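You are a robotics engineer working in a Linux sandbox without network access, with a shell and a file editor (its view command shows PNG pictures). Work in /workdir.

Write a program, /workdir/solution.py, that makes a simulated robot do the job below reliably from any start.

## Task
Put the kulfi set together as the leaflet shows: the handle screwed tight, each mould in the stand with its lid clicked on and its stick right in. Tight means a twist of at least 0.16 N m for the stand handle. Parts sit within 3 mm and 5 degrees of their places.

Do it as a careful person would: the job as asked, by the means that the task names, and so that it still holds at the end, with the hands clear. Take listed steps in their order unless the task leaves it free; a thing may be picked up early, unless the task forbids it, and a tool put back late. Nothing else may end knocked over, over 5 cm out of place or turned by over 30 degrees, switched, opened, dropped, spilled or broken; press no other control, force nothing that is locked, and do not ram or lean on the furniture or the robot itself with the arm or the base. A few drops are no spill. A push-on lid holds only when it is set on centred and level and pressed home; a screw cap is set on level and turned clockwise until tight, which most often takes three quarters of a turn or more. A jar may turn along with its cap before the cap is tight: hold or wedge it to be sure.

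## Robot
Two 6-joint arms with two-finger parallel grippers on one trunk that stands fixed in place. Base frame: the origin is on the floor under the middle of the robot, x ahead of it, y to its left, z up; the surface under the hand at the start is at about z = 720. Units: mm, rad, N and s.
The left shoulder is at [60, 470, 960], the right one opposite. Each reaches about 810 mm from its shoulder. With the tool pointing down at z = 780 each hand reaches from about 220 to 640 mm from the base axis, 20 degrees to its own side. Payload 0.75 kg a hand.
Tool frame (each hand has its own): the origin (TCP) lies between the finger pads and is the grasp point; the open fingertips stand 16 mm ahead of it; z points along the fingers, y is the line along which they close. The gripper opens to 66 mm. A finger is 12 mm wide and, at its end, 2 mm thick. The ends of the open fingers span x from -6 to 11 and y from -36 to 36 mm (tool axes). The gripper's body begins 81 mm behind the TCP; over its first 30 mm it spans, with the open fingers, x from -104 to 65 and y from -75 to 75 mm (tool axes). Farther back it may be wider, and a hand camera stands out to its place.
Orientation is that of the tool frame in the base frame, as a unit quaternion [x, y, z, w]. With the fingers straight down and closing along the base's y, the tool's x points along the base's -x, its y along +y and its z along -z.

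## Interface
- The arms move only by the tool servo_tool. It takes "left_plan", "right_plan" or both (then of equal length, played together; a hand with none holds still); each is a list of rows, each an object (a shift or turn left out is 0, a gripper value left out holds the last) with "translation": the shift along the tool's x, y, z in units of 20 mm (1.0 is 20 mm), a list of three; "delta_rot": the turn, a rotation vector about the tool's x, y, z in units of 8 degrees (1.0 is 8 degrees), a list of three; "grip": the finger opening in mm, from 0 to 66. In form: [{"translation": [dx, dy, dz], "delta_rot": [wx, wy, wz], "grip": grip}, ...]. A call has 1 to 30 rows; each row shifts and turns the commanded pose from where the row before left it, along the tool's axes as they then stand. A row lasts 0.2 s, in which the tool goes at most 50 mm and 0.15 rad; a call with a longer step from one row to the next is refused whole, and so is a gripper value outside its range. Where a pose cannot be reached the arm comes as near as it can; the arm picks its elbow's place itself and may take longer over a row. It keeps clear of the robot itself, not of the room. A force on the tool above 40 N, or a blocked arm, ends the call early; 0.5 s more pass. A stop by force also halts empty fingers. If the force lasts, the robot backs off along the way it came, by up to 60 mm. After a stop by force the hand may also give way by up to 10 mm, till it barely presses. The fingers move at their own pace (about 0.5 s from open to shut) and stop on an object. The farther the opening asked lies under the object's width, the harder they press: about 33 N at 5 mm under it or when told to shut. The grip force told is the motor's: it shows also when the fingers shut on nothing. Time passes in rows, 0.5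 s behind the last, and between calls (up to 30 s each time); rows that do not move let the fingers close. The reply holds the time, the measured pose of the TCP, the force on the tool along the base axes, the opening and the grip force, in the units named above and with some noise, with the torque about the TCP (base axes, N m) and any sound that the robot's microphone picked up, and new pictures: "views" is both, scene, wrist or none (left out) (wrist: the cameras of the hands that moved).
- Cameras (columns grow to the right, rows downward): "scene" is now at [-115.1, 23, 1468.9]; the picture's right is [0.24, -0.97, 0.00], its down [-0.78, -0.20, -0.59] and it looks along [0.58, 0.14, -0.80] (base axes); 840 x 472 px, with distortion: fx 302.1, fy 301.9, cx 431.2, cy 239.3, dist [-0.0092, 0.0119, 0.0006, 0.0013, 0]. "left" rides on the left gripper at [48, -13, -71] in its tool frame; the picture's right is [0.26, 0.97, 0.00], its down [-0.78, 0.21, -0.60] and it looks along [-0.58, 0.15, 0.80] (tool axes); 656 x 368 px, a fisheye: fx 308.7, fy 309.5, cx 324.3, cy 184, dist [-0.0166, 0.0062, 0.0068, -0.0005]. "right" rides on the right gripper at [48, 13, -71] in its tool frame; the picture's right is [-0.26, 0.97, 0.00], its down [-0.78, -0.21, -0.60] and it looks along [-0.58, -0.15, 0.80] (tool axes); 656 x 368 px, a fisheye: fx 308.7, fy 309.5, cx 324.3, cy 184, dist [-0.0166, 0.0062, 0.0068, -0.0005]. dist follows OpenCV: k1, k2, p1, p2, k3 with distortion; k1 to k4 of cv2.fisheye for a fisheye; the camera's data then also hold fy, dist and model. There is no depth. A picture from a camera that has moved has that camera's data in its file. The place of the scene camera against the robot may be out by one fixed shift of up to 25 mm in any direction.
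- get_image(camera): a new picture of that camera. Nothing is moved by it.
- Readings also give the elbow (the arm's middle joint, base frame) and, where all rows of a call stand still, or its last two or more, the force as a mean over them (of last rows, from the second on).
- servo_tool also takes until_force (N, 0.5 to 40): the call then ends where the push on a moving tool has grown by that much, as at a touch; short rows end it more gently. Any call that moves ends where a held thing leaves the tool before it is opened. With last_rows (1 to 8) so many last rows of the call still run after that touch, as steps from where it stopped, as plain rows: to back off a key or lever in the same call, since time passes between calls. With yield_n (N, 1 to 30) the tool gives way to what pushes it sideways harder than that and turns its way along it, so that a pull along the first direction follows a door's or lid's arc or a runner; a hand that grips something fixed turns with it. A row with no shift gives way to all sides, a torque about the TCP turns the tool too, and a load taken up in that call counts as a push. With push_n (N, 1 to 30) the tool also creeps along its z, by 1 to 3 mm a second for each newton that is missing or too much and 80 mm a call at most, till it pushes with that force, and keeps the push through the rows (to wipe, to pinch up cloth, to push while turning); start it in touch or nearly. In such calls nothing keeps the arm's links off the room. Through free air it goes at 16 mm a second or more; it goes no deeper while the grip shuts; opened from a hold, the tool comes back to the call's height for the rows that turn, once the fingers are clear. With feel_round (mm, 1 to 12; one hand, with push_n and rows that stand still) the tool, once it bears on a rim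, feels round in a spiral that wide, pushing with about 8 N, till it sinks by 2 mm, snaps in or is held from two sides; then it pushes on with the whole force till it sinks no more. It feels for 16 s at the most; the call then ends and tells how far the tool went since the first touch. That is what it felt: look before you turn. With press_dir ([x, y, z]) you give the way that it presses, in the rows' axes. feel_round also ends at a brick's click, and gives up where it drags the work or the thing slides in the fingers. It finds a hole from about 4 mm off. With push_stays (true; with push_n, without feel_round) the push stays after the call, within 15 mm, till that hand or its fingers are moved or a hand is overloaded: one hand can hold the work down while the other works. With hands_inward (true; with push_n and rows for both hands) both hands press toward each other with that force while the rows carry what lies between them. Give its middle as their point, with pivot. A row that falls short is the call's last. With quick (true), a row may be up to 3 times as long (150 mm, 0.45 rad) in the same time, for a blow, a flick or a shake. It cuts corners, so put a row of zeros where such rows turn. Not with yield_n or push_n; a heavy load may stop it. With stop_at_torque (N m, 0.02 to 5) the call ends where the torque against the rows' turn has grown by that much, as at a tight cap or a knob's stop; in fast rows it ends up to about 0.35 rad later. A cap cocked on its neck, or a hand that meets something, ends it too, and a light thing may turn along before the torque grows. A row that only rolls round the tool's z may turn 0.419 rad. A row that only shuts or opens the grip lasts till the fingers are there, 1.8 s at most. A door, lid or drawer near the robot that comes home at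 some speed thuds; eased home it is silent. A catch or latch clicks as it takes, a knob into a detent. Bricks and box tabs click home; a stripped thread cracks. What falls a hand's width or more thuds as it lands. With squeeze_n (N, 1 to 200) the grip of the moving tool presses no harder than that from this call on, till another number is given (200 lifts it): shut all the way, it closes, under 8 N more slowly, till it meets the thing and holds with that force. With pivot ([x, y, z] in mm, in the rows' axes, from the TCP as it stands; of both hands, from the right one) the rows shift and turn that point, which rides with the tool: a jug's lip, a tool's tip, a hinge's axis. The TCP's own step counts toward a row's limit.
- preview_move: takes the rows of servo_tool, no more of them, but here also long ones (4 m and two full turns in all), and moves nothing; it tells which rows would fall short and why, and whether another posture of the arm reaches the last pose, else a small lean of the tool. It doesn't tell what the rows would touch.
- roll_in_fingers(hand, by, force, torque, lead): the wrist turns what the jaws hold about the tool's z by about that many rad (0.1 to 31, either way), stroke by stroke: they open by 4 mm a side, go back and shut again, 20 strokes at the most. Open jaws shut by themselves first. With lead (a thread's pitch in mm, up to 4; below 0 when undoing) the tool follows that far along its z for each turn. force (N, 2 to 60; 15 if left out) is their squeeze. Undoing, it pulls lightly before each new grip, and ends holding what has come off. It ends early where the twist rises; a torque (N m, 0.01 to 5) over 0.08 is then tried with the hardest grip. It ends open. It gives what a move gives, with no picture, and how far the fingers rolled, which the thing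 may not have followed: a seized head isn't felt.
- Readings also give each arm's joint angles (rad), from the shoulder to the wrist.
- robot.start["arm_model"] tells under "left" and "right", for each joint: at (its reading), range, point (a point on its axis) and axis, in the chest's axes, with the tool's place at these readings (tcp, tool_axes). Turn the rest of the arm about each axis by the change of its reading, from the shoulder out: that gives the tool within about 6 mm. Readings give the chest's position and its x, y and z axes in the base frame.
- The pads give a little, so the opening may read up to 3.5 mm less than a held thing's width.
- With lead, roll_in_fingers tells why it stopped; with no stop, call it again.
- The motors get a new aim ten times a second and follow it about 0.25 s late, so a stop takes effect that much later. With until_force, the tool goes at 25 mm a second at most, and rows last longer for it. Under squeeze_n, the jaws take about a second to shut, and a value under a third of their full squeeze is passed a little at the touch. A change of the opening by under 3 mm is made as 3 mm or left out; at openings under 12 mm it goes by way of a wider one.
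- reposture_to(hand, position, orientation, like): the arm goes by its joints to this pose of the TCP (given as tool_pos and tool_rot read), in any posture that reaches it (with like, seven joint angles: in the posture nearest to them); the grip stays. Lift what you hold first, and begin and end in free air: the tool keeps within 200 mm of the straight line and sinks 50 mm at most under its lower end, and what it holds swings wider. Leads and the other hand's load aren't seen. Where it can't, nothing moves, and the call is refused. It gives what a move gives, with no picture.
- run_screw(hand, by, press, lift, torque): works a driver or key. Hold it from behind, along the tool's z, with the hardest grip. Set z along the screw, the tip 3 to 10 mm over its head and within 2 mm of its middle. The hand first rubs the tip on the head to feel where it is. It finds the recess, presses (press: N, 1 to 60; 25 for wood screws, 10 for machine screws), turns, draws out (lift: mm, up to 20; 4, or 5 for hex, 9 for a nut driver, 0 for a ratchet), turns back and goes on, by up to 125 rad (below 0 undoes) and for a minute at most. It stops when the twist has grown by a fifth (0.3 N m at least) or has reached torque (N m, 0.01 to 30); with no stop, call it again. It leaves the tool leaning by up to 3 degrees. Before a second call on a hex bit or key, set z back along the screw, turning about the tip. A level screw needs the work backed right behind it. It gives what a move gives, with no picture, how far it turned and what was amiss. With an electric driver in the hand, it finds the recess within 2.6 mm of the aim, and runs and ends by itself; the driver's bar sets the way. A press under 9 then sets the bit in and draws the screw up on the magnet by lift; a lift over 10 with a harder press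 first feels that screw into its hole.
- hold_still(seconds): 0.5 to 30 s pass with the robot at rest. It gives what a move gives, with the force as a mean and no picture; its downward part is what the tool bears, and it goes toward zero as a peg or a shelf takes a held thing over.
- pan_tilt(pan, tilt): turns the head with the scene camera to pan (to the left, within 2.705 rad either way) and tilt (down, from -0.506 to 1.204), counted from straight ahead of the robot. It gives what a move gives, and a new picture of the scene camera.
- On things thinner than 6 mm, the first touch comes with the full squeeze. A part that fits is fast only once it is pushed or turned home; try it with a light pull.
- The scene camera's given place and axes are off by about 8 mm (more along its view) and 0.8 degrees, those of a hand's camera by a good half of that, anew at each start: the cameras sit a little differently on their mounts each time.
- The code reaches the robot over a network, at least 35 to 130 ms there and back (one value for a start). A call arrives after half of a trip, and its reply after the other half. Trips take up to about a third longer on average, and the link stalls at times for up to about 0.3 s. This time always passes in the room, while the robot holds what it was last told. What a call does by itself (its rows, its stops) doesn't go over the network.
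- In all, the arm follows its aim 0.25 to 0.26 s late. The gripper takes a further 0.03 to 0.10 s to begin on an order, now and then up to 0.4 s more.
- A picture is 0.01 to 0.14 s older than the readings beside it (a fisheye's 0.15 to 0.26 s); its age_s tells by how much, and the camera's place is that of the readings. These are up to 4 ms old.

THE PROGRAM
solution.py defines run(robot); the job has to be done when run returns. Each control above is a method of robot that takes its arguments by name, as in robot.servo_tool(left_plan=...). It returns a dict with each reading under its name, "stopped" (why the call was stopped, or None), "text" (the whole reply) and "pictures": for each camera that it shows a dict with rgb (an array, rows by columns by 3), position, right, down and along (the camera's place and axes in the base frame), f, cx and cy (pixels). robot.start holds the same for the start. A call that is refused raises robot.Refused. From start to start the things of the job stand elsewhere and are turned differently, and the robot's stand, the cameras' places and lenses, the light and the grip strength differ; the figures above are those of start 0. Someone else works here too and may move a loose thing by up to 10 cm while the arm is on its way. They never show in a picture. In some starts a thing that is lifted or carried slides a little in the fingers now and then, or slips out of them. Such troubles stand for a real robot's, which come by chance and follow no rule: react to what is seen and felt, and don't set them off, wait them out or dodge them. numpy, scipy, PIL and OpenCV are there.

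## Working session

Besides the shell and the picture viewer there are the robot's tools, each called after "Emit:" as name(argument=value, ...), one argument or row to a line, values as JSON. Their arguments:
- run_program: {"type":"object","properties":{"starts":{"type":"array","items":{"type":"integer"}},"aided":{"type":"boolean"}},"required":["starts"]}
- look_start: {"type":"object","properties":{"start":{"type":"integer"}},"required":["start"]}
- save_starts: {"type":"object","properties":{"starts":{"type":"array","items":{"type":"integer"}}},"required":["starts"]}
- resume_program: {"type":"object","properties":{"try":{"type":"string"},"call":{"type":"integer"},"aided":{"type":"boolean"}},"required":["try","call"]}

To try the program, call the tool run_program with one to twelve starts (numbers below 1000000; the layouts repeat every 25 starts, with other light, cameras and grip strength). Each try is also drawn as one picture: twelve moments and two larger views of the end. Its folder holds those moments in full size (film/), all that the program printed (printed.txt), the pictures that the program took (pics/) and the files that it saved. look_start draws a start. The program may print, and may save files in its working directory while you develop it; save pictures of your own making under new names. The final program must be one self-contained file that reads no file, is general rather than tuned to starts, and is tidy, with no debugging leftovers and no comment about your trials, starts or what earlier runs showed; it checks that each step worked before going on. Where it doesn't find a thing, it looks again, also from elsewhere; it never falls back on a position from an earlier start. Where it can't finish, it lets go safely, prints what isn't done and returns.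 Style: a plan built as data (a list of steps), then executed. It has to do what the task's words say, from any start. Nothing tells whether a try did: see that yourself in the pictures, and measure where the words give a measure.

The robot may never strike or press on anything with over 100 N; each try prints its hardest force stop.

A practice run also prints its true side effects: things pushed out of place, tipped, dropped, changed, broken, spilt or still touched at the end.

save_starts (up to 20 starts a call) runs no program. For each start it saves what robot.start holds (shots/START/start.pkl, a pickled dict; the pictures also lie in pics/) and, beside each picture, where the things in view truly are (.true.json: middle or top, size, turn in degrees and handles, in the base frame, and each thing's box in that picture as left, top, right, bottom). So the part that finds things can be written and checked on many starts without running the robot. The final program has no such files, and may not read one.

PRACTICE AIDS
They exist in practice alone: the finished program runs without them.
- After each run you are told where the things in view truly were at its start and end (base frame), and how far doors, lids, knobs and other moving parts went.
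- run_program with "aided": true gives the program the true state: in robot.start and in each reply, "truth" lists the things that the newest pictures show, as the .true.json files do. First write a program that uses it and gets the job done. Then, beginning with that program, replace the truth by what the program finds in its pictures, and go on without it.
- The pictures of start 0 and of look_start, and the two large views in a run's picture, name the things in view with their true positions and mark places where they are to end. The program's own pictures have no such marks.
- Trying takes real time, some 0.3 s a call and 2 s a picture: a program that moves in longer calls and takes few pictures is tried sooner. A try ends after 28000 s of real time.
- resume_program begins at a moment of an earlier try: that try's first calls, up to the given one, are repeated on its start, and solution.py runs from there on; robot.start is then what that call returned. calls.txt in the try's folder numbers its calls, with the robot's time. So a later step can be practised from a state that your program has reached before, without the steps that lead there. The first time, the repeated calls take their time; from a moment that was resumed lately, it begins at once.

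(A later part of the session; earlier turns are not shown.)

```bash
cd /workdir && cat src/kin.py src/cam.py src/shapes.py
```

```text
from collections import Counter, namedtuple
from contextlib import suppress
from functools import lru_cache, partial

import cv2
import numpy as np
from scipy.ndimage import map_coordinates
from scipy.sparse.csgraph import dijkstra
from scipy.spatial import ConvexHull
from scipy.spatial.transform import Rotation

# ---------------------------------------------------------------- geometry

UP = np.array([0.0, 0.0, 1.0])
DOWN = np.diag([-1.0, 1.0, -1.0])
HANDS = ("left", "right")
MIRROR = {"left": np.array([-1.0, 1, 1, -1, 1, -1]), "right": np.ones(6)}
SHOULDER = {"left": np.array([60.0, 470.0, 960.0]), "right": np.array([60.0, -470.0, 960.0])}
UPPER_ARM = np.array([59.55, 0.0, 300.0])
FOREARM = 300.0
WRIST_TO_TCP = 199.75
FULL_REACH, EASY_REACH = 603.0, 590.0
Q_LOW = np.array([-3.05, -1.81, 0.035, -3.05, -1.83, -3.05])
Q_HIGH = np.array([3.05, 1.22, 3.10, 3.05, 2.19, 3.05])


def unit(v):
    return v / np.linalg.norm(v)


def wrap(a, period=2 * np.pi):
    return (a + period / 2) % period - period / 2


def rot(v):
    return cv2.Rodrigues(np.array(v, float))[0]


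def rotvec(R):
    return Rotation.from_matrix(R).as_rotvec()


def rot_y(a):
    c, s = np.cos(a), np.sin(a)
    return np.array([[c, 0, s], [0, 1, 0], [-s, 0, c]])


def rot_z(a):
    c, s = np.cos(a), np.sin(a)
    return np.array([[c, -s, 0], [s, c, 0], [0, 0, 1]])


def align(a, b):
    """The shortest turn that takes direction a to direction b."""
    axis = np.cross(a, b)
    return rot(axis * np.arctan2(np.linalg.norm(axis), a @ b) / max(np.linalg.norm(axis), 1e-12))


def pose(p=(0, 0, 0), R=np.eye(3)):
    T = np.eye(4)
    T[:3, :3], T[:3, 3] = R, p
    return T


def inv(T):
    return pose(-T[:3, :3].T @ T[:3, 3], T[:3, :3].T)


def apply(T, points):
    return np.asarray(points, float) @ T[:3, :3].T + T[:3, 3]


def nudge(T, d):
    """T shifted by d[:3] and turned about its own origin by d[3:], both in the outer axes."""
    return pose(T[:3, 3] + d[:3], rot(d[3:]) @ T[:3, :3])


def shifted(T, offset):
    return pose(T[:3, 3] + offset, T[:3, :3])


def difference(A, B):
    """The d for which nudge(B, d) is A."""
    return np.r_[A[:3, 3] - B[:3, 3], rotvec(A[:3, :3] @ B[:3, :3].T)]


def hand_axes(heading, lean):
    """Tool axes with the fingers down, leaning by lean toward heading; the camera trails."""
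    return rot_z(heading) @ rot_y(-lean) @ DOWN


# ---------------------------------------------------------------- arm kinematics

def chain(hand, q):
    """Tool pose, joint points and joint axes; q counts as on the right arm."""
    R1 = rot_z(q[0])
    R2 = R1 @ rot_y(q[1])
    R3 = R2 @ rot_y(q[2])
    R4 = R3 @ rot_z(q[3])
    R5 = R4 @ rot_y(q[4])
    shoulder = SHOULDER[hand]
    elbow = shoulder + R2 @ UPPER_ARM
    wrist = elbow + R3[:, 2] * FOREARM
    tool = pose(wrist + R5[:, 2] * WRIST_TO_TCP, R5 @ rot_z(q[5]))
    points = np.array([shoulder, shoulder, elbow, wrist, wrist, wrist])
    axes = np.array([UP, R1[:, 1], R1[:, 1], R3[:, 2], R4[:, 1], R5[:, 2]])
    return tool, points, axes


def forward(hand, q):
    return chain(hand, q)[0]


def jacobian(hand, q):
    tool, points, axes = chain(hand, q)
    return np.vstack([np.cross(axes, tool[:3, 3] - points).T, axes.T])


def wrist_reach(hand, T):
    return np.linalg.norm(T[:3, 3] - WRIST_TO_TCP * T[:3, 2] - SHOULDER[hand])


def solve(hand, T):
    """Joint angles that come nearest to a tool pose, with the elbow up and the wrist unflipped."""
    w = T[:3, 3] - WRIST_TO_TCP * T[:3, 2] - SHOULDER[hand]
    upper, offset = np.linalg.norm(UPPER_ARM), np.arctan2(UPPER_ARM[0], UPPER_ARM[2])
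    c = np.clip((w @ w - upper ** 2 - FOREARM ** 2) / (2 * upper * FOREARM), -1, 1)
    bend = np.arccos(c)
    q1 = np.arctan2(w[1], w[0])
    q2 = np.arctan2(np.hypot(w[0], w[1]), w[2]) - np.arctan2(FOREARM * np.sin(bend), upper + FOREARM * c) - offset
    q3 = bend + offset
    W = (rot_z(q1) @ rot_y(q2 + q3)).T @ T[:3, :3]
    return np.array([q1, q2, q3, np.arctan2(W[1, 2], W[0, 2]), np.arccos(np.clip(W[2, 2], -1, 1)),
                     np.arctan2(W[2, 1], -W[2, 0])])


def inverse(hand, T, reach=FULL_REACH):
    """Joint angles for a tool pose, or None if it is out of reach."""
    if wrist_reach(hand, T) > reach:
        return None
    q = solve(hand, T)
    return q if np.all((q > Q_LOW) & (q < Q_HIGH)) else None
from kin import *  #dev
# ---------------------------------------------------------------- pictures

CHANNELS = np.array([[1 / 3, 1 / 3, 1 / 3], [0.7, 0.0, -0.7], [-0.5, 1.0, -0.5]], np.float32)


class Picture:
    """One picture with its lens; camera axes are right, down, along."""

    def __init__(self, data):
        self.rgb = np.asarray(data["rgb"])
        self.height, self.width = self.rgb.shape[:2]
        self.focal = np.array([data["f"], data.get("fy", data["f"])])
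        self.centre = np.array([data["cx"], data["cy"]])
        self.dist = np.array(data["dist"], float)
        self.fisheye = data["model"] == "fisheye"
        axes = np.column_stack([data["right"], data["down"], data["along"]])
        self.given = pose(data["position"], Rotation.from_matrix(axes).as_matrix())
        colour = self.rgb.astype(np.float32)
        lit = colour.mean(2) > 12
        colour *= 80.0 / max(np.median(colour[lit].mean(1)), 25.0) if lit.any() else 1.0
        self.channels = cv2.GaussianBlur(colour @ CHANNELS.T, (0, 0), 0.6)

    def sample(self, uv, image=None):
        image = self.channels if image is None else image
        uv = np.asarray(uv, np.float32)
        flat = uv.reshape(len(uv), -1, 2)
        got = cv2.remap(image, flat[..., 0], flat[..., 1], cv2.INTER_LINEAR, borderMode=cv2.BORDER_REPLICATE)
        return got.reshape(uv.shape[:-1] + image.shape[2:])

    def shows(self, uv, margin=3):
        inside = np.all((uv > margin) & (uv < np.array([self.width, self.height]) - 1 - margin), axis=-1)
        if self.fisheye:
            inside &= np.linalg.norm((uv - self.centre) / self.focal, axis=-1) < 1.04
        return inside

    def project(self, X):
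        """Pixels of points given in the camera's axes."""
        k = self.dist
        if self.fisheye:
            r = np.maximum(np.hypot(X[..., 0], X[..., 1]), 1e-9)
            t = np.minimum(np.arctan2(r, X[..., 2]), 1.5)
            t2 = t * t
            scale = t * (1 + t2 * (k[0] + t2 * (k[1] + t2 * (k[2] + t2 * k[3])))) / r
            return X[..., :2] * scale[..., None] * self.focal + self.centre
        xy = X[..., :2] / np.maximum(X[..., 2:], 1e-6)
        return self._distort(xy) * self.focal + self.centre

    def _distort(self, xy):
        k, x, y = self.dist, xy[..., 0], xy[..., 1]
        r2 = x * x + y * y
        radial = 1 + r2 * (k[0] + r2 * (k[1] + r2 * k[4]))
        return np.stack([x * radial + 2 * k[2] * x * y + k[3] * (r2 + 2 * x * x),
                         y * radial + k[2] * (r2 + 2 * y * y) + 2 * k[3] * x * y], -1)

    def rays(self, uv):
        """Unit rays in the camera's axes through pixels."""
        seen = (np.asarray(uv, float) - self.centre) / self.focal
        k = self.dist
        if self.fisheye:
            bent = np.maximum(np.linalg.norm(seen, axis=-1, keepdims=True), 1e-9)
            t = bent
            for _ in range(6):
                t2 = t * t
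                t = bent / (1 + t2 * (k[0] + t2 * (k[1] + t2 * (k[2] + t2 * k[3]))))
            return np.concatenate([seen / bent * np.sin(t), np.cos(t)], -1)
        xy = seen
        for _ in range(6):
            xy = xy + seen - self._distort(xy)
        d = np.concatenate([xy, np.ones_like(xy[..., :1])], -1)
        return d / np.linalg.norm(d, axis=-1, keepdims=True)
from fit import *  #dev
# ---------------------------------------------------------------- the things and the hand, in mm

PLATE, PLATE_TOP = 73.2, 6.1
RING_SPACING, RING_RADIUS, RING_TOP = 60.0, 23.7, 53.8
SEAT_TOP, HUB_TOP, STUD_TOP = 8.0, 53.6, 68.0
SEATS = [RING_SPACING * np.array([np.cos(a), np.sin(a), 0]) for a in np.radians([45, 135, 225, 315])]


def stand_shape():
    s = Shape()
    corners = [unit(seat) * PLATE * np.sqrt(2) for seat in SEATS]
    for i, seat in enumerate(SEATS):
        a, b, at = corners[i], corners[i - 1], seat[:2]
        s.line(a + PLATE_TOP * UP, b + PLATE_TOP * UP, count=36)
        for r, z in ((RING_RADIUS, RING_TOP), (RING_RADIUS, 48.3), (19.5, RING_TOP), (18.15, 48.3)):
            s.circle(r, z, at=at, count=40)
        s.cone(RING_RADIUS, 48.3, RING_RADIUS, RING_TOP, at=at, bore=19.5)
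        s.circle(16.0, 9.0, at=at, count=20)
        s.circle(13.0, 9.0, at=at, count=20)
        s.cone(16.0, PLATE_TOP, 16.0, 9.0, at=at, bore=13.0)
        out = unit(seat)
        sides = [k * 3.85 * np.cross(UP, out) + z * UP for k in (1, -1) for z in (49.6, 52.0)]
        for side in sides:
            s.line(12 * out + side, 36 * out + side, count=5)
        s.hull([r * out + side for r in (0, 37) for side in sides])
    s.hull(corners + [c + PLATE_TOP * UP for c in corners])
    s.cone(11.0, PLATE_TOP, 11.0, HUB_TOP, ANY, count=8)
    s.circle(11.0, HUB_TOP, count=20)
    s.cone(3.0, HUB_TOP, 3.0, STUD_TOP, ANY, count=4)
    s.circle(3.0, STUD_TOP, count=12)
    return s


def finger_points(points, width, side):
    return (np.array(points, float) + (0, width / 2, 0)) * (1, side, 1)


def finger_edges(width):
    """The ridges of both fingers that a hand camera sees against the room, in tool axes."""
    s = Shape()
    for side in (1, -1):
        far_tip, far, tip, outer_tip, outer, inner, back = corners = finger_points(
            [(-3.5, 0.2, 17), (-25.3, 6.2, -45), (6.6, 0.2, 17), (6.6, 1.9, 17), (16.8, 23.2, -33),
             (16.3, 3.3, -33), (-25.3, 25, -45)], width, side)
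        s.line(far_tip, far, LIGHTER, (-1, -side, 0), 24)
        s.line(outer_tip, outer, LIGHTER, (1, side, 1), 24)
        s.line(far_tip, tip, LIGHTER, (0, -side, 1), 8)
        s.line(tip, outer_tip, LIGHTER, (0, 0, 1), 2)
        s.hull(corners)
    return s


@lru_cache(maxsize=None)
def finger_solids(width):
    s = Shape()
    for side in (1, -1):
        s.hull(finger_points([(-3.5, 0, 17), (6.6, 0, 17), (-3.5, 2, 17), (6.6, 2, 17), (-25, 6, -45),
                              (-25, 28, -45), (18, 25, -38), (17, 3.5, -38)], width, side))
        s.hull(finger_points([(x, y, z) for x, z, out in ((18, -37, 25), (25, -44, 27), (27, -55, 29), (20, -80, 42),
                                                          (-28, -80, 42), (-22, -37, 25)) for y in (4, out)],
                             width, side))
    return s


GRIPPER_BOXES = (((-32, 32), (-75, 75), (-140, -81)), ((-106, -30), (-27, 27), (-150, -81)),
                 ((30, 68), (-35, 35), (-110, -60)), ((-35, 35), (-40, 40), (-235, -140)))


def box(xs, ys, zs):
    return np.array([(x, y, z) for x in xs for y in ys for z in zs], float)


def gripper_body():
    s = Shape()
    for spans in GRIPPER_BOXES:
        s.hull(box(*spans))
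    return s
```

```bash
cd /workdir && cat src/fit.py; cat sub.py; cat t39.py; df -h . | tail -1; ls runs | tail -30
```

```text
from cam import *  #dev
# ---------------------------------------------------------------- finding edges of known shapes

# What an edge looks like from inside to outside, as weights on brightness, warmth and greenness.
ANY = (0.0, 0.0, 0.0)
LIGHTER, DARKER = (1.0, 0.0, 0.0), (-1.0, 0.0, 0.0)
LESS_ORANGE, MORE_ORANGE = (0.0, -0.7, 0.0), (0.3, 0.6, 0.0)
LESS_GREEN = (0.0, 0.0, -1.0)


class Shape:
    """Edges and solids of a thing in its own axes: z up its middle, the origin at its foot."""

    def __init__(self):
        self.edges = np.zeros((0, 12))
        self.cones = []
        self.outlines = []
        self.rims = []
        self.hulls = []

    def _add(self, points, tangents, outward, cue):
        self.edges = np.vstack([self.edges, edge_rows(points, tangents, outward, cue)])

    def circle(self, r, z, cue=ANY, at=(0, 0), count=48):
        radial = spokes(count)
        self._add(np.array([at[0], at[1], z]) + r * radial, np.cross(UP, radial), radial, cue)

    def line(self, a, b, cue=ANY, outward=UP, count=20):
        a, b = np.array(a, float), np.array(b, float)
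        self._add(np.linspace(a, b, count + 2)[1:-1], unit(b - a), outward, cue)

    def cone(self, r0, z0, r1, z1, cue=None, at=(0, 0), bore=0.0, count=12):
        self.cones.append((at[0], at[1], r0, z0, r1, z1, bore))
        if cue is not None:
            self.outlines.append((np.array([at[0], at[1], 0.0]), r0, z0, r1, z1, cue, count))

    def lathe(self, profile, cue):
        """A round solid through (radius, height) corners from its foot up, seen by its outline."""
        corners = np.array([(0, profile[0][1]), *profile, (0, profile[-1][1])], float)
        normals = [unit(step[::-1] * (1, -1)) for step in np.diff(corners, axis=0)]
        for (r0, z0), (r1, z1) in zip(profile, profile[1:]):
            self.cone(r0, z0, r1, z1, cue, count=int(np.clip((z1 - z0) / 2.5, 1, 18)))
        for (r, z), below, above in zip(profile, normals, normals[1:]):
            self.rims.append((r, z, below, above, cue, spokes(int(12 + 1.5 * r))))

    def hull(self, corners):
        self.hulls.append(np.unique(ConvexHull(corners).equations.round(5), axis=0))

    def edges_from(self, eye):
        """All edges, with the outlines that the round parts have when seen from eye."""
        rows = [self.edges]
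        for at, r0, z0, r1, z1, cue, count in self.outlines:
            slope, d = (r1 - r0) / (z1 - z0), eye - at
            c = (r0 + slope * (d[2] - z0)) / max(np.hypot(d[0], d[1]), 1e-6)
            if abs(c) < 1:
                for a in np.arctan2(d[1], d[0]) + np.arccos(c) * np.array([1, -1]):
                    radial = np.array([np.cos(a), np.sin(a), 0])
                    points = np.linspace(at + r0 * radial + z0 * UP, at + r1 * radial + z1 * UP, count + 2)[1:-1]
                    rows.append(edge_rows(points, unit(UP + slope * radial), radial, cue))
        for r, z, below, above, cue, radial in self.rims:
            sight = np.column_stack([radial @ eye - r, np.full(len(radial), eye[2] - z)])
            out = radial[(sight @ below) * (sight @ above) < 0]
            slant = below + above
            rows.append(edge_rows(r * out + z * UP, out[:, [1, 0, 2]] * (-1, 1, 0), slant[0] * out + slant[1] * UP, cue))
        return np.vstack(rows)

    def hides(self, eye, points, margin):
        """Whether the solids, grown by margin, lie between eye and each point."""
        ray = points - eye
        hidden = np.zeros(len(points), bool)
        dz = np.where(np.abs(ray[:, 2]) < 1e-6, 1e-6, ray[:, 2])
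        for x, y, r0, z0, r1, z1, bore in self.cones:
            ta, tb = (z0 - margin - eye[2]) / dz, (z1 + margin - eye[2]) / dz
            t0, t1 = np.maximum(np.minimum(ta, tb), 0), np.minimum(np.maximum(ta, tb), 1)
            slope, o = (r1 - r0) / (z1 - z0), eye[:2] - (x, y)
            ra, rb = r0 + margin + slope * (eye[2] - z0), slope * dz
            dd, od = (ray[:, :2] ** 2).sum(1), ray[:, :2] @ o
            a, b, c = dd - rb * rb, od - ra * rb, o @ o - ra * ra
            nearest = np.clip(-b / np.where(np.abs(a) < 1e-9, 1e-9, a), t0, t1)
            hit = (t0 < t1) & np.any([a * t * t + 2 * b * t + c < 0 for t in (t0, t1, nearest)], axis=0)
            if bore:
                hit &= np.any([dd * t * t + 2 * od * t + o @ o > (bore - margin) ** 2 for t in (t0, t1)], axis=0)
            hidden |= hit
        for planes in self.hulls:
            rate = ray @ planes[:, :3].T
            t = (margin - planes[:, 3] - planes[:, :3] @ eye) / np.where(np.abs(rate) < 1e-9, 1e-9, rate)
            enter, leave = np.where(rate <= -1e-9, t, 0).max(1), np.where(rate > -1e-9, t, 1).min(1)
            hidden |= np.maximum(enter, 0) < np.minimum(leave, 1)
        return hidden


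def spokes(count):
    a = np.arange(count) * 2 * np.pi / count
    return np.column_stack([np.cos(a), np.sin(a), 0 * a])


def edge_rows(points, tangents, outward, cue):
    return np.hstack([np.broadcast_to(np.array(v, float), points.shape) for v in (points, tangents, outward, cue)])


def hidden_by(blockers, X):
    """Whether points in the camera's axes are behind any of the (shape, pose, margin) blockers."""
    hidden = np.zeros(len(X), bool)
    for shape, T, margin in blockers:
        back = inv(T)
        hidden |= shape.hides(back[:3, 3], apply(back, X), margin)
    return hidden


class Outline:
    """The visible edges of a shape at pose T in the camera's axes, and how they move with T."""

    def __init__(self, picture, shape, T, blockers):
        eye = inv(T)[:3, 3]
        rows = shape.edges_from(eye)
        rows = rows[~shape.hides(eye, rows[:, :3], -0.12)]
        X = apply(T, rows[:, :3])
        uv = picture.project(X)
        self.possible = len(rows)
        keep = picture.shows(uv) & (X[:, 2] > 5)
        keep[keep] = ~hidden_by(blockers, X[keep])
        rows, X, uv = rows[keep], X[keep], uv[keep]
        slope = np.stack([(picture.project(X + 0.01 * e) - uv) / 0.01 for e in np.eye(3)], -1)
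        along = np.einsum("nij,nj->ni", slope, rows[:, 3:6] @ T[:3, :3].T)
        normal = along[:, ::-1] * (1, -1) / np.maximum(np.linalg.norm(along, axis=1, keepdims=True), 1e-9)
        pull = np.einsum("ni,nij->nj", normal, slope)
        swell = (pull * (rows[:, 6:9] @ T[:3, :3].T)).sum(1, keepdims=True)
        side = np.where(swell < 0, -1.0, 1.0)
        self.points, self.uv, self.normal, self.cue = rows[:, :3], uv, normal * side, rows[:, 9:]
        self.arm = X - T[:3, 3]
        self.slope = slope
        self.J = np.hstack([pull * side, np.cross(self.arm, pull * side)])
        self.swelling = np.hstack([0.2 * np.abs(side), 0.08 * np.abs(swell)])

    def response(self, gradient):
        """Edge strength from 0 to 1 for channel gradients of shape (edges, samples, 3)."""
        signed = np.maximum(np.einsum("nkc,nc->nk", gradient, self.cue), 0)
        return np.where(self.cue.any(1)[:, None], signed, np.linalg.norm(gradient, axis=2))

    def candidates(self, picture, reach, count=5):
        """Offsets along the normals, and strengths from 0 to 1, of the best edges within reach."""
        steps = np.arange(-reach - 1, reach + 1.01, 0.5)
        across = self.uv[:, None] + steps[None, :, None] * self.normal[:, None]
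        tangent = self.normal[:, None, ::-1] * (1, -1)
        profile = sum(picture.sample(across + k * tangent) for k in (-1, 0, 1)) / 3
        strength = self.response(profile[:, 2:] - profile[:, :-2])
        before, here, after = strength[:, :-2], strength[:, 1:-1], strength[:, 2:]
        peak = np.where((here > before) & (here >= after), here, 0)
        offset = steps[2:-2] + 0.25 * (before - after) / np.minimum(before - 2 * here + after, -1e-6)
        best = np.argsort(-peak, axis=1)[:, :count]
        return np.take_along_axis(offset, best, 1), saturate(np.take_along_axis(peak, best, 1))


def saturate(strength):
    return strength ** 2 / (strength ** 2 + 12.0)


def likely_poses(picture, line, cov, count):
    """The best changes of pose on a grid over all that the covariance allows; also its pitch and size."""
    pick = np.linspace(0, len(line.uv) - 1, min(len(line.uv), 140)).astype(int)
    root = np.linalg.cholesky(cov + 1e-12 * np.eye(6))
    slope = line.slope[pick]
    flow = np.concatenate([slope, np.cross(line.arm[pick, None], slope)], axis=2) @ root
    _, spread, axes = np.linalg.svd(line.J[pick] @ root / np.sqrt(len(pick)), full_matrices=False)
    step = 1.5
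    while np.prod(2 * np.floor(3 * spread / step + 0.4) + 1) > 30000:
        step *= 1.15
    ticks = [np.arange(-n, n + 1) * step / max(s, 1e-9) for s in spread for n in [np.floor(3 * s / step + 0.4)]]
    grid = np.stack(np.meshgrid(*ticks, indexing="ij"), -1).reshape(-1, len(ticks))
    grid = grid[(grid ** 2).sum(1) < 14]
    if len(grid) == 1:
        return [np.zeros(6)], step, 1
    moved = line.uv[pick, None] + (flow @ (grid @ axes).T).transpose(0, 2, 1)
    smooth = cv2.GaussianBlur(picture.channels, (0, 0), 0.5 * step)
    half = line.normal[pick, None] * 0.7 * step
    gradient = picture.sample(moved + half, smooth) - picture.sample(moved - half, smooth)
    cue = line.cue[pick]
    signed = np.maximum(np.einsum("nkc,nc->nk", gradient, cue), 0)
    strength = np.where(cue.any(1)[:, None], signed, np.linalg.norm(gradient, axis=2))
    score = (strength / (strength + 15)).mean(0) - 0.004 * (grid ** 2).sum(1)
    found = []
    for _ in range(count):
        best = grid[np.argmax(score)]
        found.append(root @ (best @ axes))
        score[np.linalg.norm((grid - best) * spread, axis=1) < 1.6 * step] = -9
        if score.max() < -8:
            break
    return found, step, len(grid)


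class Fit:
    """A shape's pose drawn onto the picture's edges from a first guess, held near a prior.

    All edges together may lie a little outward or inward, from blur and from the shape's own errors.
    """

    def __init__(self, picture, shape, T, prior, cov, blockers, blur):
        self.T, self.support, self.count, self.score = T, 0.0, 0, -np.inf
        stiffness, change = np.eye(8), np.zeros(8)
        stiffness[:6, :6] = np.linalg.inv(cov + 1e-12 * np.eye(6))
        for widths in ((blur, 0.8 * blur, 0.6 * blur, 1.0, 0.8), (0.9, 0.7, 0.6, 0.6, 0.6)):
            line = Outline(picture, shape, self.T, blockers)
            if len(line.uv) < 8:
                return
            offset, strength = line.candidates(picture, np.ceil(2.5 * widths[0]))
            known, change[:6] = np.r_[difference(self.T, prior), 0, 0], 0
            J = np.hstack([line.J, line.swelling])
            trust = min(1.0, 60 / len(offset)) / 0.4 ** 2
            for width in widths:
                miss = offset - (J @ change)[:, None]
                near = strength * np.exp(-0.5 * (miss / width) ** 2)
                share = near / (near.sum(1, keepdims=True) + 0.2)
                H = trust * (J.T * share.sum(1)) @ J
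                pull = trust * J.T @ (share * miss).sum(1)
                change += np.linalg.solve(H + stiffness, pull - stiffness @ (known + change))
            self.T = nudge(self.T, change[:6])
        off = difference(self.T, prior)
        self.line, self.share, self.miss = line, share, miss  #dev
        self.information = H[:6, :6] - H[:6, 6:] @ np.linalg.solve(H[6:, 6:] + np.eye(2), H[6:, :6])
        self.count, self.support = len(offset), near.max(1).mean()
        self.surprise = off @ stiffness[:6, :6] @ off
        self.score = self.support - 0.004 * self.surprise


def locate(picture, shape, prior, cov, blockers, tries=4):
    """The best Fit of a shape that is expected at prior with covariance cov, or None if out of view."""
    line = Outline(picture, shape, prior, blockers)
    if len(line.uv) < 12:
        return None
    starts, step, tried = likely_poses(picture, line, cov, tries)
    fits = [Fit(picture, shape, nudge(prior, d), prior, cov, blockers, step) for d in starts]
    best = max(fits, key=lambda f: f.score)
    if not best.count:
        return None
    best.luck = 0.45 * np.sqrt(np.log(tried) / best.count)
    return best
def sub(f,*pairs):
    s=open('/workdir/src/'+f).read()
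    for a,b in pairs:
        assert a in s,(f,a)
        s=s.replace(a,b)
    open('/workdir/src/'+f,'w').write(s)
import glob,re,sys,numpy as np
for d in sorted(glob.glob('runs/%s_*'%sys.argv[1])):
    L=open(d+'/log.txt').read().split('\n'); out='';tot=0;prev=None
    for l in L:
        if l.startswith('  foot'):
            y=[float(x) for x in re.findall(r"'TRUE', \[.*?\], (\S+),",l)]
            if len(y)<2: out+=' ?'; continue
            if prev is not None:
                s=(prev-(y[0]-y[1])+20)%360-20; tot+=s; out+=' %d(%+d)'%(s,(y[1]-ps+180)%360-180)
            prev=y[0]-y[1]; ps=y[1]; z=l.split(']')[0].split()[-1]
        if l.startswith('TWIST'): out+=' T%d:%.2f'%(len(l.split('[')[1].split()),max(float(x) for x in l.split('[')[1][:-1].split()))
        if l.startswith('rolled True'): out+=' S'
    print(d[-11:],'total',tot,'z',z,out)
/dev/vda        252G  8.2G   73G  11% /
021_start39
022_start25
022_start32
022_start39
023_start26
023_start27
023_start28
023_start29
023_start30
023_start31
023_start33
023_start34
023_start35
023_start36
023_start37
023_start39
024_start33
024_start36
024_start38
024_start40
024_start41
024_start42
024_start43
024_start44
024_start50
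024_start51
024_start52
024_start60
025_start0
026_start0
```

```bash
cd /workdir && python3 t39.py 024; python3 t39.py 023; grep -n "TWIST\|rolled\|  foot" runs/024_start42/log.txt | cut -c1-260; grep -h "EXTRA" runs/024_start42/log.txt | cut -c1-200 | head
```

```text
024_start33 total 1440.0 z 53.46  315(+0) 315(+0) 312(-3) 314(+0) S 183(+0) T3:0.37 1(+0)
024_start36 total 1455.0 z 53.18  317(+1) 313(+0) 314(-2) 312(+0) S 198(-1) T5:0.37 1(+0)
024_start38 total 1440.0 z 53.62  316(+0) 316(+1) 315(+0) 315(+0) S 175(+0) T3:0.33 3(+0)
024_start40 total 1441.0 z 53.61  316(+0) 313(+0) 314(+0) 314(+0) S 180(+0) T7:0.17 0(+1) S 4(+0) T9:0.21 0(+0)
024_start41 total 1440.0 z 53.19  316(+0) 311(+1) 313(-1) 315(+0) S 185(+0) T11:0.37 0(+0)
024_start42 total 1438.0 z 53.66  314(+0) 315(+0) 314(-1) 315(+0) S 175(-1) T3:0.35 5(+0)
024_start43 total 1436.0 z 52.64  315(+0) 313(+0) 315(+0) 314(+0) S 170(+0) T8:0.27 9(+0)
024_start44 total 1440.0 z 53.67  315(+0) 315(+0) 318(+1) 314(+0) S 178(-1) T3:0.38 0(+0)
024_start50 total 1439.0 z 53.2  315(+0) 315(+0) 316(+0) 313(+0) S 180(-1) T11:0.39 0(-1)
024_start51 total 1436.0 z 52.71  315(+0) 315(+0) 314(+0) 316(+0) S 172(-1) T3:0.27 4(+0)
024_start52 total 1440.0 z 53.05  315(+1) 316(+0) 315(+0) 312(-3) S 175(+0) T5:0.30 7(-1)
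024_start60 total 1435.0 z 52.83  315(+0) 315(+0) 316(+1) 315(+0) S 170(+0) T3:0.32 4(+0)
023_start26 total 1437.0 z 54.13  313(+0) 316(+0) 315(+0) 315(+0) S 175(+0) T3:0.27 3(+0)
023_start27 total 1440.0 z 54.05  317(+0) 315(+1) 317(+2) 314(-1) S 172(-1) T3:0.34 5(+0)
023_start28 total 1434.0 z 54.37  316(+0) 314(-1) 315(+0) 315(+0) S 168(+0) T4:0.26 6(+0)
023_start29 total 1449.0 z 53.77  315(+0) 314(+0) 315(-1) 314(+0) S 186(-1) T3:0.33 5(+0)
023_start30 total 1440.0 z 54.21  314(+0) 315(+0) 315(+1) 315(+0) S 174(-1) T3:0.30 7(+0)
023_start31 total 1438.0 z 54.07  313(+0) 316(+0) 315(+0) 315(+0) S 167(-1) T5:0.27 12(+0)
023_start33 total 0 z 54.07 
023_start34 total 1440.0 z 54.08  315(+1) 315(+0) 315(+0) 314(-1) S 175(-3) T5:0.10 0(+0) S 6(+0) T7:0.29 0(+1)
023_start35 total 1455.0 z 53.85  315(+0) 315(+0) 315(+0) 316(+0) S 194(-2) T3:0.57 0(+0)
023_start36 total 1457.0 z 54.18  316(+0) 312(+0) 315(+0) 315(+0) S 198(+1) T13:0.34 1(+0)
023_start37 total 1440.0 z 53.99  315(+0) 316(+0) 315(+0) 315(+0) S 179(+0) T8:0.40 0(+0)
023_start39 total 1432.0 z 54.21  315(+0) 316(+0) 315(+0) 314(+0) S 170(+0) T3:0.32 2(+0)
66:  foot [-0.16 -0.52 58.8 ] twist 0.00 ('TRUE', [348.0, 95.0, 844.0], -93.0, 0, [779.0, 908.0], 'est', [345.4, 95.6, 842.1], 0.1) ('TRUE', [348.0, 95.0, 754.0], 86.0, 0, [720.0, 788.0], 'est', [345.6, 96.0, 753.1], 0.0)
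70:rolled False t 142.9 tcp [346.42  95.79 897.94] F [-2.4  3.1  3.8] M [-0.22 -0.18  0.15] w 26.3 lag [-2. 19.  8.  0.  9.  5.]
72:  foot [-0.08 -0.06 57.41] twist 0.00 ('TRUE', [348.0, 95.0, 843.0], -47.0, 0, [778.0, 907.0], 'est', [344.9, 95.8, 840.8], 0.5) ('TRUE', [348.0, 95.0, 754.0], 86.0, 0, [720.0, 788.0], 'est', [345.4, 95.5, 753.2], 0.0)
75:rolled False t 162.2 tcp [344.68  96.41 897.32] F [ 3.7 -4.5  7.5] M [-0.03  0.11  0.18] w 26.5 lag [-0. 20.  9.  0.  3. 13.]
77:  foot [-0.08 -0.05 56.44] twist 0.00 ('TRUE', [348.0, 95.0, 841.0], -2.0, 0, [777.0, 906.0], 'est', [345.5, 95.3, 839.9], 0.2) ('TRUE', [348.0, 95.0, 754.0], 86.0, 0, [720.0, 788.0], 'est', [345.5, 95.2, 753.2], 0.0)
81:rolled False t 180.8 tcp [343.7   96.75 895.02] F [ 1.  -3.3 13.9] M [0.22 0.09 0.17] w 26.3 lag [ 3. 16. 11. -2. -7.  4.]
83:  foot [ 0.01 -0.09 55.48] twist 0.00 ('TRUE', [348.0, 96.0, 840.0], 43.0, 0, [776.0, 905.0], 'est', [345.6, 95.2, 839.0], 0.2) ('TRUE', [348.0, 96.0, 754.0], 85.0, 0, [720.0, 788.0], 'est', [345.6, 95.1, 753.3], 0.0)
87:rolled False t 198.7 tcp [342.96  97.06 893.86] F [-1.3  1.2  4.7] M [-0.08 -0.08  0.17] w 26.5 lag [ 3. 18.  6. -0. -5.  9.]
89:  foot [-0.1  -0.03 54.36] twist 0.00 ('TRUE', [347.0, 96.0, 839.0], 88.0, 0, [775.0, 904.0], 'est', [345.4, 95.5, 837.9], 0.5) ('TRUE', [347.0, 96.0, 754.0], 85.0, 0, [720.0, 788.0], 'est', [345.0, 95.7, 753.4], 0.0)
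94:rolled True t 215.5 tcp [343.58  99.43 894.26] F [-0.1  1.4  6.4] M [-0.01  0.17 -0.02] w 26.3 lag [ 1. 28.  7. -3. -2. 10.]
96:  foot [-0.02 -0.03 53.83] twist 0.00 ('TRUE', [347.0, 98.0, 839.0], -88.0, 0, [774.0, 903.0], 'est', [344.7, 97.2, 837.5], 0.1) ('TRUE', [347.0, 98.0, 754.0], 84.0, 0, [720.0, 788.0], 'est', [344.6, 97.2, 753.4], 0.0)
98:TWIST running 0.16 [0.27 0.24 0.35]
99:rolled False t 229.7 tcp [343.89  97.71 895.45] F [ 0.1 -1.2 12.5] M [-0.2   0.04  0.5 ] w 26.3 lag [ 0. 40. 13.  2.  4. 28.]
101:  foot [ 0.04 -0.06 53.66] twist 0.27 ('TRUE', [347.0, 98.0, 839.0], -93.0, 0, [774.0, 903.0], 'est', [344.7, 97.4, 837.3], 0.3) ('TRUE', [347.0, 98.0, 754.0], 84.0, 0, [720.0, 788.0], 'est', [344.8, 97.2, 753.5], 0.0)
  EXTRA 121 {'stopped in row 12 (left hand)': 'the torque grew by the amount asked; the commanded pose is now the measured one'}
  EXTRA 315 {'heard': 'snap'}
  EXTRA 349 {'heard': 'snap'}
  EXTRA 400 {'heard': 'snap'}
  EXTRA 435 {'heard': 'snap'}
```

```bash
cd /workdir && python3 t32.py 024 | tail -30; cat t32.py; grep -h "lower\|press\|FITTED\|TROUBLE" runs/024_start42/log.txt | cut -c1-150 | sed -n '1,14p;28,60p'; tail -30 runs/024_start42/printed.txt | cut -c1-300
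```

```text
stick 0.1 0.1 0.1 0.1 0.2 0.3 0.4 0.4 0.4 0.4 0.4 0.4 0.4 0.5 0.5 0.5 0.5 0.5 0.5 0.5 0.6 0.6 0.6 0.7 0.7 0.7 0.7 0.8 0.8 0.8X(33) 0.8 0.8X(43) 0.9 0.9 1.0 1.0 1.1 1.1 1.2X(43) 1.3 1.4 1.4X(43) 1.5 1.6 1.7 1.8 2.0 2.0X(60) 2.1 2.2X(40) 2.2 4.5X(60)
lid 0.1 0.1 0.1 0.3 0.3 0.3 0.3 0.3 0.4 0.4 0.4 0.4 0.4 0.5 0.5 0.6 0.6 0.6 0.6 0.7 0.7 0.7 0.7 0.7 0.8 0.9 1.0 1.0 1.1 1.1 1.1 1.1 1.2 1.2 1.2 1.3 1.3 1.3 1.3 1.6 1.8X(36) 1.9 1.9 2.2 2.4
handle 0.5 0.5 0.5 0.5 0.6 0.7 0.7 0.8 0.9 1.1 1.4 2.3
[[ 0.1  1.  -0.6  0.2  0.9  0.  -0.5  0.7 -0.6  0.9  0.  -0.1 -0.1 -0.1 -0.1  0.8  0.7  0.  -0.5  0.8  0.1 -0.   0.8 -1.2 -0.4 -0.   0.3 -1.1 -0.  -1.   0.4 -0.1 -0.  -0.1 -0.1 -0.6 -0.1 -0.1  0.2
   0.1  0.  -0.2 -0.8 -0.3 -0.9]
 [ 0.   0.9 -0.4  1.1 -0.2 -0.7 -1.3 -0.1 -0.7  1.8  0.1  0.4 -0.1 -0.1 -0.4  0.8 -0.1  0.1  0.3 -0.5  0.3  0.5  1.1  0.2  0.2 -0.1 -0.4  0.2 -0.1 -1.5 -0.5  0.4 -0.   0.2 -0.7  0.  -0.2 -0.5 -0.5
   0.1 -0.1 -0.6 -0.4 -0.1 -0. ]]
import glob,re,numpy as np,sys
np.set_printoptions(precision=1,suppress=True,linewidth=200)
R={}
for d in sorted(glob.glob('runs/%s_*'%sys.argv[1])):
    cur=[]
    for l in open(d+'/log.txt'):
        if l.startswith('CHOOSE'): kind=l.split()[1]
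        m=re.match(r'\s+lower (\S+) \[(.*?)\]',l)
        if m: cur.append([float(m[1])]+[float(x) for x in m[2].split()])
        if cur and l.startswith(('FITTED','TROUBLE')):
            R.setdefault(kind,[]).append((np.hypot(*cur[0][1:3]),l.startswith('FITTED') or cur[-1][3]<-10,d[-2:],np.array(cur))); cur=[]
for k in ('stick','lid','handle'):
    print(k,' '.join('%.1f%s'%(e,'' if ok else 'X('+d+')') for e,ok,d,c in sorted(R[k],key=lambda x:x[0])))
print(np.array([c[2:,1:3].mean(0) for e,ok,d,c in R['stick'] if ok]).T)
    lower -1.5 [ 1.1   0.88 -0.51] [0.9 1.1 2.9]
    lower -6 [-0.08 -0.2  -6.25] [-4.2  9.8 -1. ]
    lower -9.5 [ 0.67 -0.71 -8.83] [-3.5  8.  -0.8]
FITTED handle None [ 0.03 -0.61  0.39] [-0.  0.] t 114.2
    lower -1.5 [-0.63  0.82 -2.53] [ 4.4 -2.6  2.4]
    lower -6 [-0.61  0.35 -5.39] [0.1 1.1 4.3]
    lower -12 [  0.16  -0.26 -12.66] [-1.6  0.9  2.7]
    lower -22 [ -0.46   0.6  -22.6 ] [-8.   5.8  2.3]
    lower -36 [  0.74  -0.64 -35.8 ] [-6.8  4.1  2.9]
    lower -45.8 [  0.21  -1.23 -45.61] [ 1.8 -2.3  4.6]
FITTED mould 0 [-0.31  0.15 -0.02] [ 0. -0.] t 284.4
    lower -1.5 [ 0.2  -0.45 -0.48] [ 0.2 -1.3  3.9]
    lower -6 [ 0.11  0.9  -6.51] [ 1.9 -1.2  3.2]
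    lower -12 [ -0.31   0.31 -13.56] [ 0.1 -0.3  4.2]
    lower -12 [  0.19  -1.03 -10.74] [ 2.2 -4.9  1.7]
    lower -22 [  0.     0.78 -22.71] [ 1.4 -3.   3.3]
    lower -36 [  0.27   1.09 -36.06] [ 1.1 -1.2  2.7]
    lower -45.8 [  0.17   1.63 -45.44] [-1.9  6.1  6.6]
FITTED mould 3 [-0.45  0.    0.19] [-0.01  0.  ] t 454.5
    lower -1.5 [-0.05  0.08 -2.34] [ -6.3 -11.8   0.1]
    lower -6 [ 0.58  1.6  -4.15] [1.7 4.5 0.6]
    lower -10.7 [ 0.35  0.66 -9.15] [ -7.  -11.5   1.3]
    press 5 [  0.58   0.96 -10.15] [-0.07  0.29] [ 4.1 10.   5.7]
    press 9 [  0.25  -0.28 -10.46] [-0.24  0.15] [2.5 6.1 8.8]
    press 13 [  0.52  -0.75 -10.56] [-0.31  0.19] [ 4.3  7.1 15.4]
    press 17 [  0.05  -1.06 -11.19] [-0.23  0.14] [ 3.1  6.4 19.7]
    press 21 [ -0.54  -2.68 -14.43] [-0.2   0.63] [ 0.5 -1.2 20.8]
FITTED lid 3 [ 0.67 -0.36 -0.23] [-0.  0.] t 513.7
    lower -1.5 [-0.97 -1.65 -4.62] [ 7.2 10.  -0.2]
    lower -6 [-1.03 -0.4  -5.16] [ -8.6 -11.3   1.6]
    lower -10.7 [-0.05  1.4  -9.31] [-10.  -12.2   1.9]
    press 5 [ 0.27  0.49 -9.94] [-0.2  -0.15] [ 8.3 10.6  7.1]
    press 9 [  0.01   0.04 -10.12] [-0.14 -0.04] [ 2.5  3.5 10.8]
    press 13 [ -0.4   -1.01 -10.94] [-0.29  0.08] [ 3.9  5.  14.9]
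FITTED lid 0 [-0.2  -0.25 -0.14] [-0.01  0.  ] t 557.5
    lower -1.5 [1.15 2.05 1.68] [0.7 0.4 3.6]
    lower -6 [-0.9  -0.3  -7.76] [0.6 1.7 2.8]
    lower -10.7 [ 0.32  2.84 -9.86] [-7.3 -9.   8.2]
    press 5 [ -0.3    0.72 -10.11] [-0.03 -0.13] [-4.9 -6.2  6.5]
    press 9 [ -0.18   0.56 -10.13] [0.01 0.01] [-4.1 -4.5 12.9]
    press 13 [ -0.05   0.77 -10.34] [-0.07 -0.11] [ 0.   1.5 16.1]
    press 17 [  0.06   0.99 -11.63] [-0.02 -0.17] [-0.2  0.9 20.1]
FITTED lid 2 [ 0.46  0.23 -0.29] [0. 0.] t 645.3
    lower -1.5 [ 0.62  1.13 -0.69] [-3.5 -9.4  1.8]
    lower -6 [-0.5   0.21 -7.  ] [3.  4.  1.6]
    lower -10.7 [-0.36  0.35 -9.06] [-4.8 -9.1  1.2]
    press 5 [ 0.32  1.39 -9.64] [0.05 0.02] [0.7 3.9 5.2]
The kulfi set is put together.
```

```bash
cd /workdir && for s in 33 43 60 40 36; do echo == $s; grep -h "lower\|FITTED\|TROUBLE\|CHOOSE" runs/024_start$s/log.txt | grep -B4 "does not go in" | cut -c1-130; done; echo; grep -h "lower\|FITTED\|TROUBLE\|CHOOSE" runs/024_start42/log.txt | tail -20 | cut -c1-120
```

```text
== 33
FITTED stick 2 [ 0.01 -0.12  0.14] [0. 0.] t 861.6
CHOOSE stick right lean 24 pick 0.4 put 0.6
    lower -1.5 [-0.05  0.82 -0.87] [ -2.9 -11.   -0.7]
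    lower -6 [ 0.89  3.69 -1.35] [-0.5  1.1  3.5]
TROUBLE 543 t 903.8 put stick 3 in: the stick does not go in
== 43
CHOOSE stick right lean 45 pick 1.5 put inf
CHOOSE stick right lean 45 pick 1.5 put 1.5
    lower -1.5 [0.48 1.32 0.52] [-2.  -7.3  1.8]
    lower -6 [2.01 5.16 0.27] [2.  5.  7.5]
TROUBLE 634 t 1023.7 put stick 4 in: the stick does not go in
    lower -1.5 [1.   0.75 0.11] [-2.2 -7.6  1.6]
    lower -6 [3.5  4.31 0.28] [1.9 4.6 7.5]
TROUBLE 646 t 1036.1 put stick 4 in: the stick does not go in
    lower -1.5 [0.73 0.41 0.79] [-0.8 -5.7  2.5]
    lower -6 [1.96 4.61 0.44] [1.4 2.1 7.3]
TROUBLE 659 t 1049.2 put stick 4 in: the stick does not go in
== 60
FITTED stick 2 [-0.31  0.01 -0.01] [ 0. -0.] t 765.8
CHOOSE stick right lean 12 pick 0.1 put 0.0
    lower -1.5 [3.06 3.28 2.  ] [-8.6 -8.8 -1.7]
    lower -6 [ 4.2   4.55 -0.28] [6.7 8.3 5.3]
TROUBLE 494 t 800.1 put stick 2 in: the stick does not go in
--
CHOOSE stick right lean 35 pick 0.7 put 1.7
CHOOSE stick right lean 24 pick 0.1 put 0.0
    lower -1.5 [-0.78  1.86  0.1 ] [-4.4 -7.2  0.9]
    lower -6 [1.42 5.53 0.31] [1.8 6.9 7.5]
TROUBLE 558 t 901.8 put stick 3 in: the stick does not go in
== 40
CHOOSE stick right lean 0 pick 0.1 put 0.1
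    lower -1.5 [-1.68 -1.38 -4.  ] [ 8.5 10.4  0.6]
    lower -6 [-0.77 -0.55 -4.12] [0.3 0.3 1.3]
    lower -12 [ 2.28  2.83 -6.05] [-1.8 -1.6  2.8]
TROUBLE 562 t 856.4 put stick 2 in: the stick does not go in
== 36
FITTED lid 2 [-0.08 -0.06 -0.07] [0. 0.] t 629.3
CHOOSE lid right lean 12 pick 0.1 put 0.9
    lower -1.5 [-1.06 -1.46 -3.99] [5.2 6.9 0.1]
    lower -6 [ 0.6   0.73 -0.54] [-12.1 -11.7  -0.1]
TROUBLE 409 t 662.6 click lid 4 on: the lid does not go in

FITTED stick 2 [-0.14  0.29  0.03] [-0.  0.] t 774.4
CHOOSE stick right lean 35 pick 0.7 put 1.9
CHOOSE stick right lean 24 pick 0.1 put 0.1
    lower -1.5 [-0.01  0.35 -0.77] [0.2 0.3 2.3]
    lower -6 [-0.46 -0.21 -5.92] [1.  1.  3.7]
    lower -12 [ -0.4    1.08 -11.34] [-0.4  1.9  4.1]
    lower -22 [ -1.26   0.81 -22.26] [0.6 0.5 4.1]
    lower -36 [  0.36   0.3  -36.33] [0.  1.3 4.5]
    lower -52 [ -1.15  -0.73 -51.07] [ 2.5 -0.4  4.4]
    lower -72.0 [ -0.05   0.28 -73.99] [-1.1  1.7  4.7]
FITTED stick 3 [-0.31  0.05  0.21] [-0.  0.] t 850.7
CHOOSE stick right lean 35 pick 0.3 put 0.6
    lower -1.5 [-0.49 -0.56 -1.7 ] [0.7 0.8 4.3]
    lower -6 [ 0.56 -0.32 -6.03] [-0.2  1.7  4.1]
    lower -12 [  1.29  -0.91 -11.86] [0.9 1.5 4.2]
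    lower -22 [  0.58  -1.19 -22.49] [0.3 1.7 4. ]
    lower -36 [  0.27  -0.39 -36.35] [-5.6 -5.6  1.7]
    lower -52 [  0.43   0.37 -52.64] [1.1 1.  4.1]
    lower -72.0 [  1.24  -0.38 -70.6 ] [0.  1.4 4.6]
FITTED stick 0 [ 0.01 -0.34  0.09] [0. 0.] t 891.9
```

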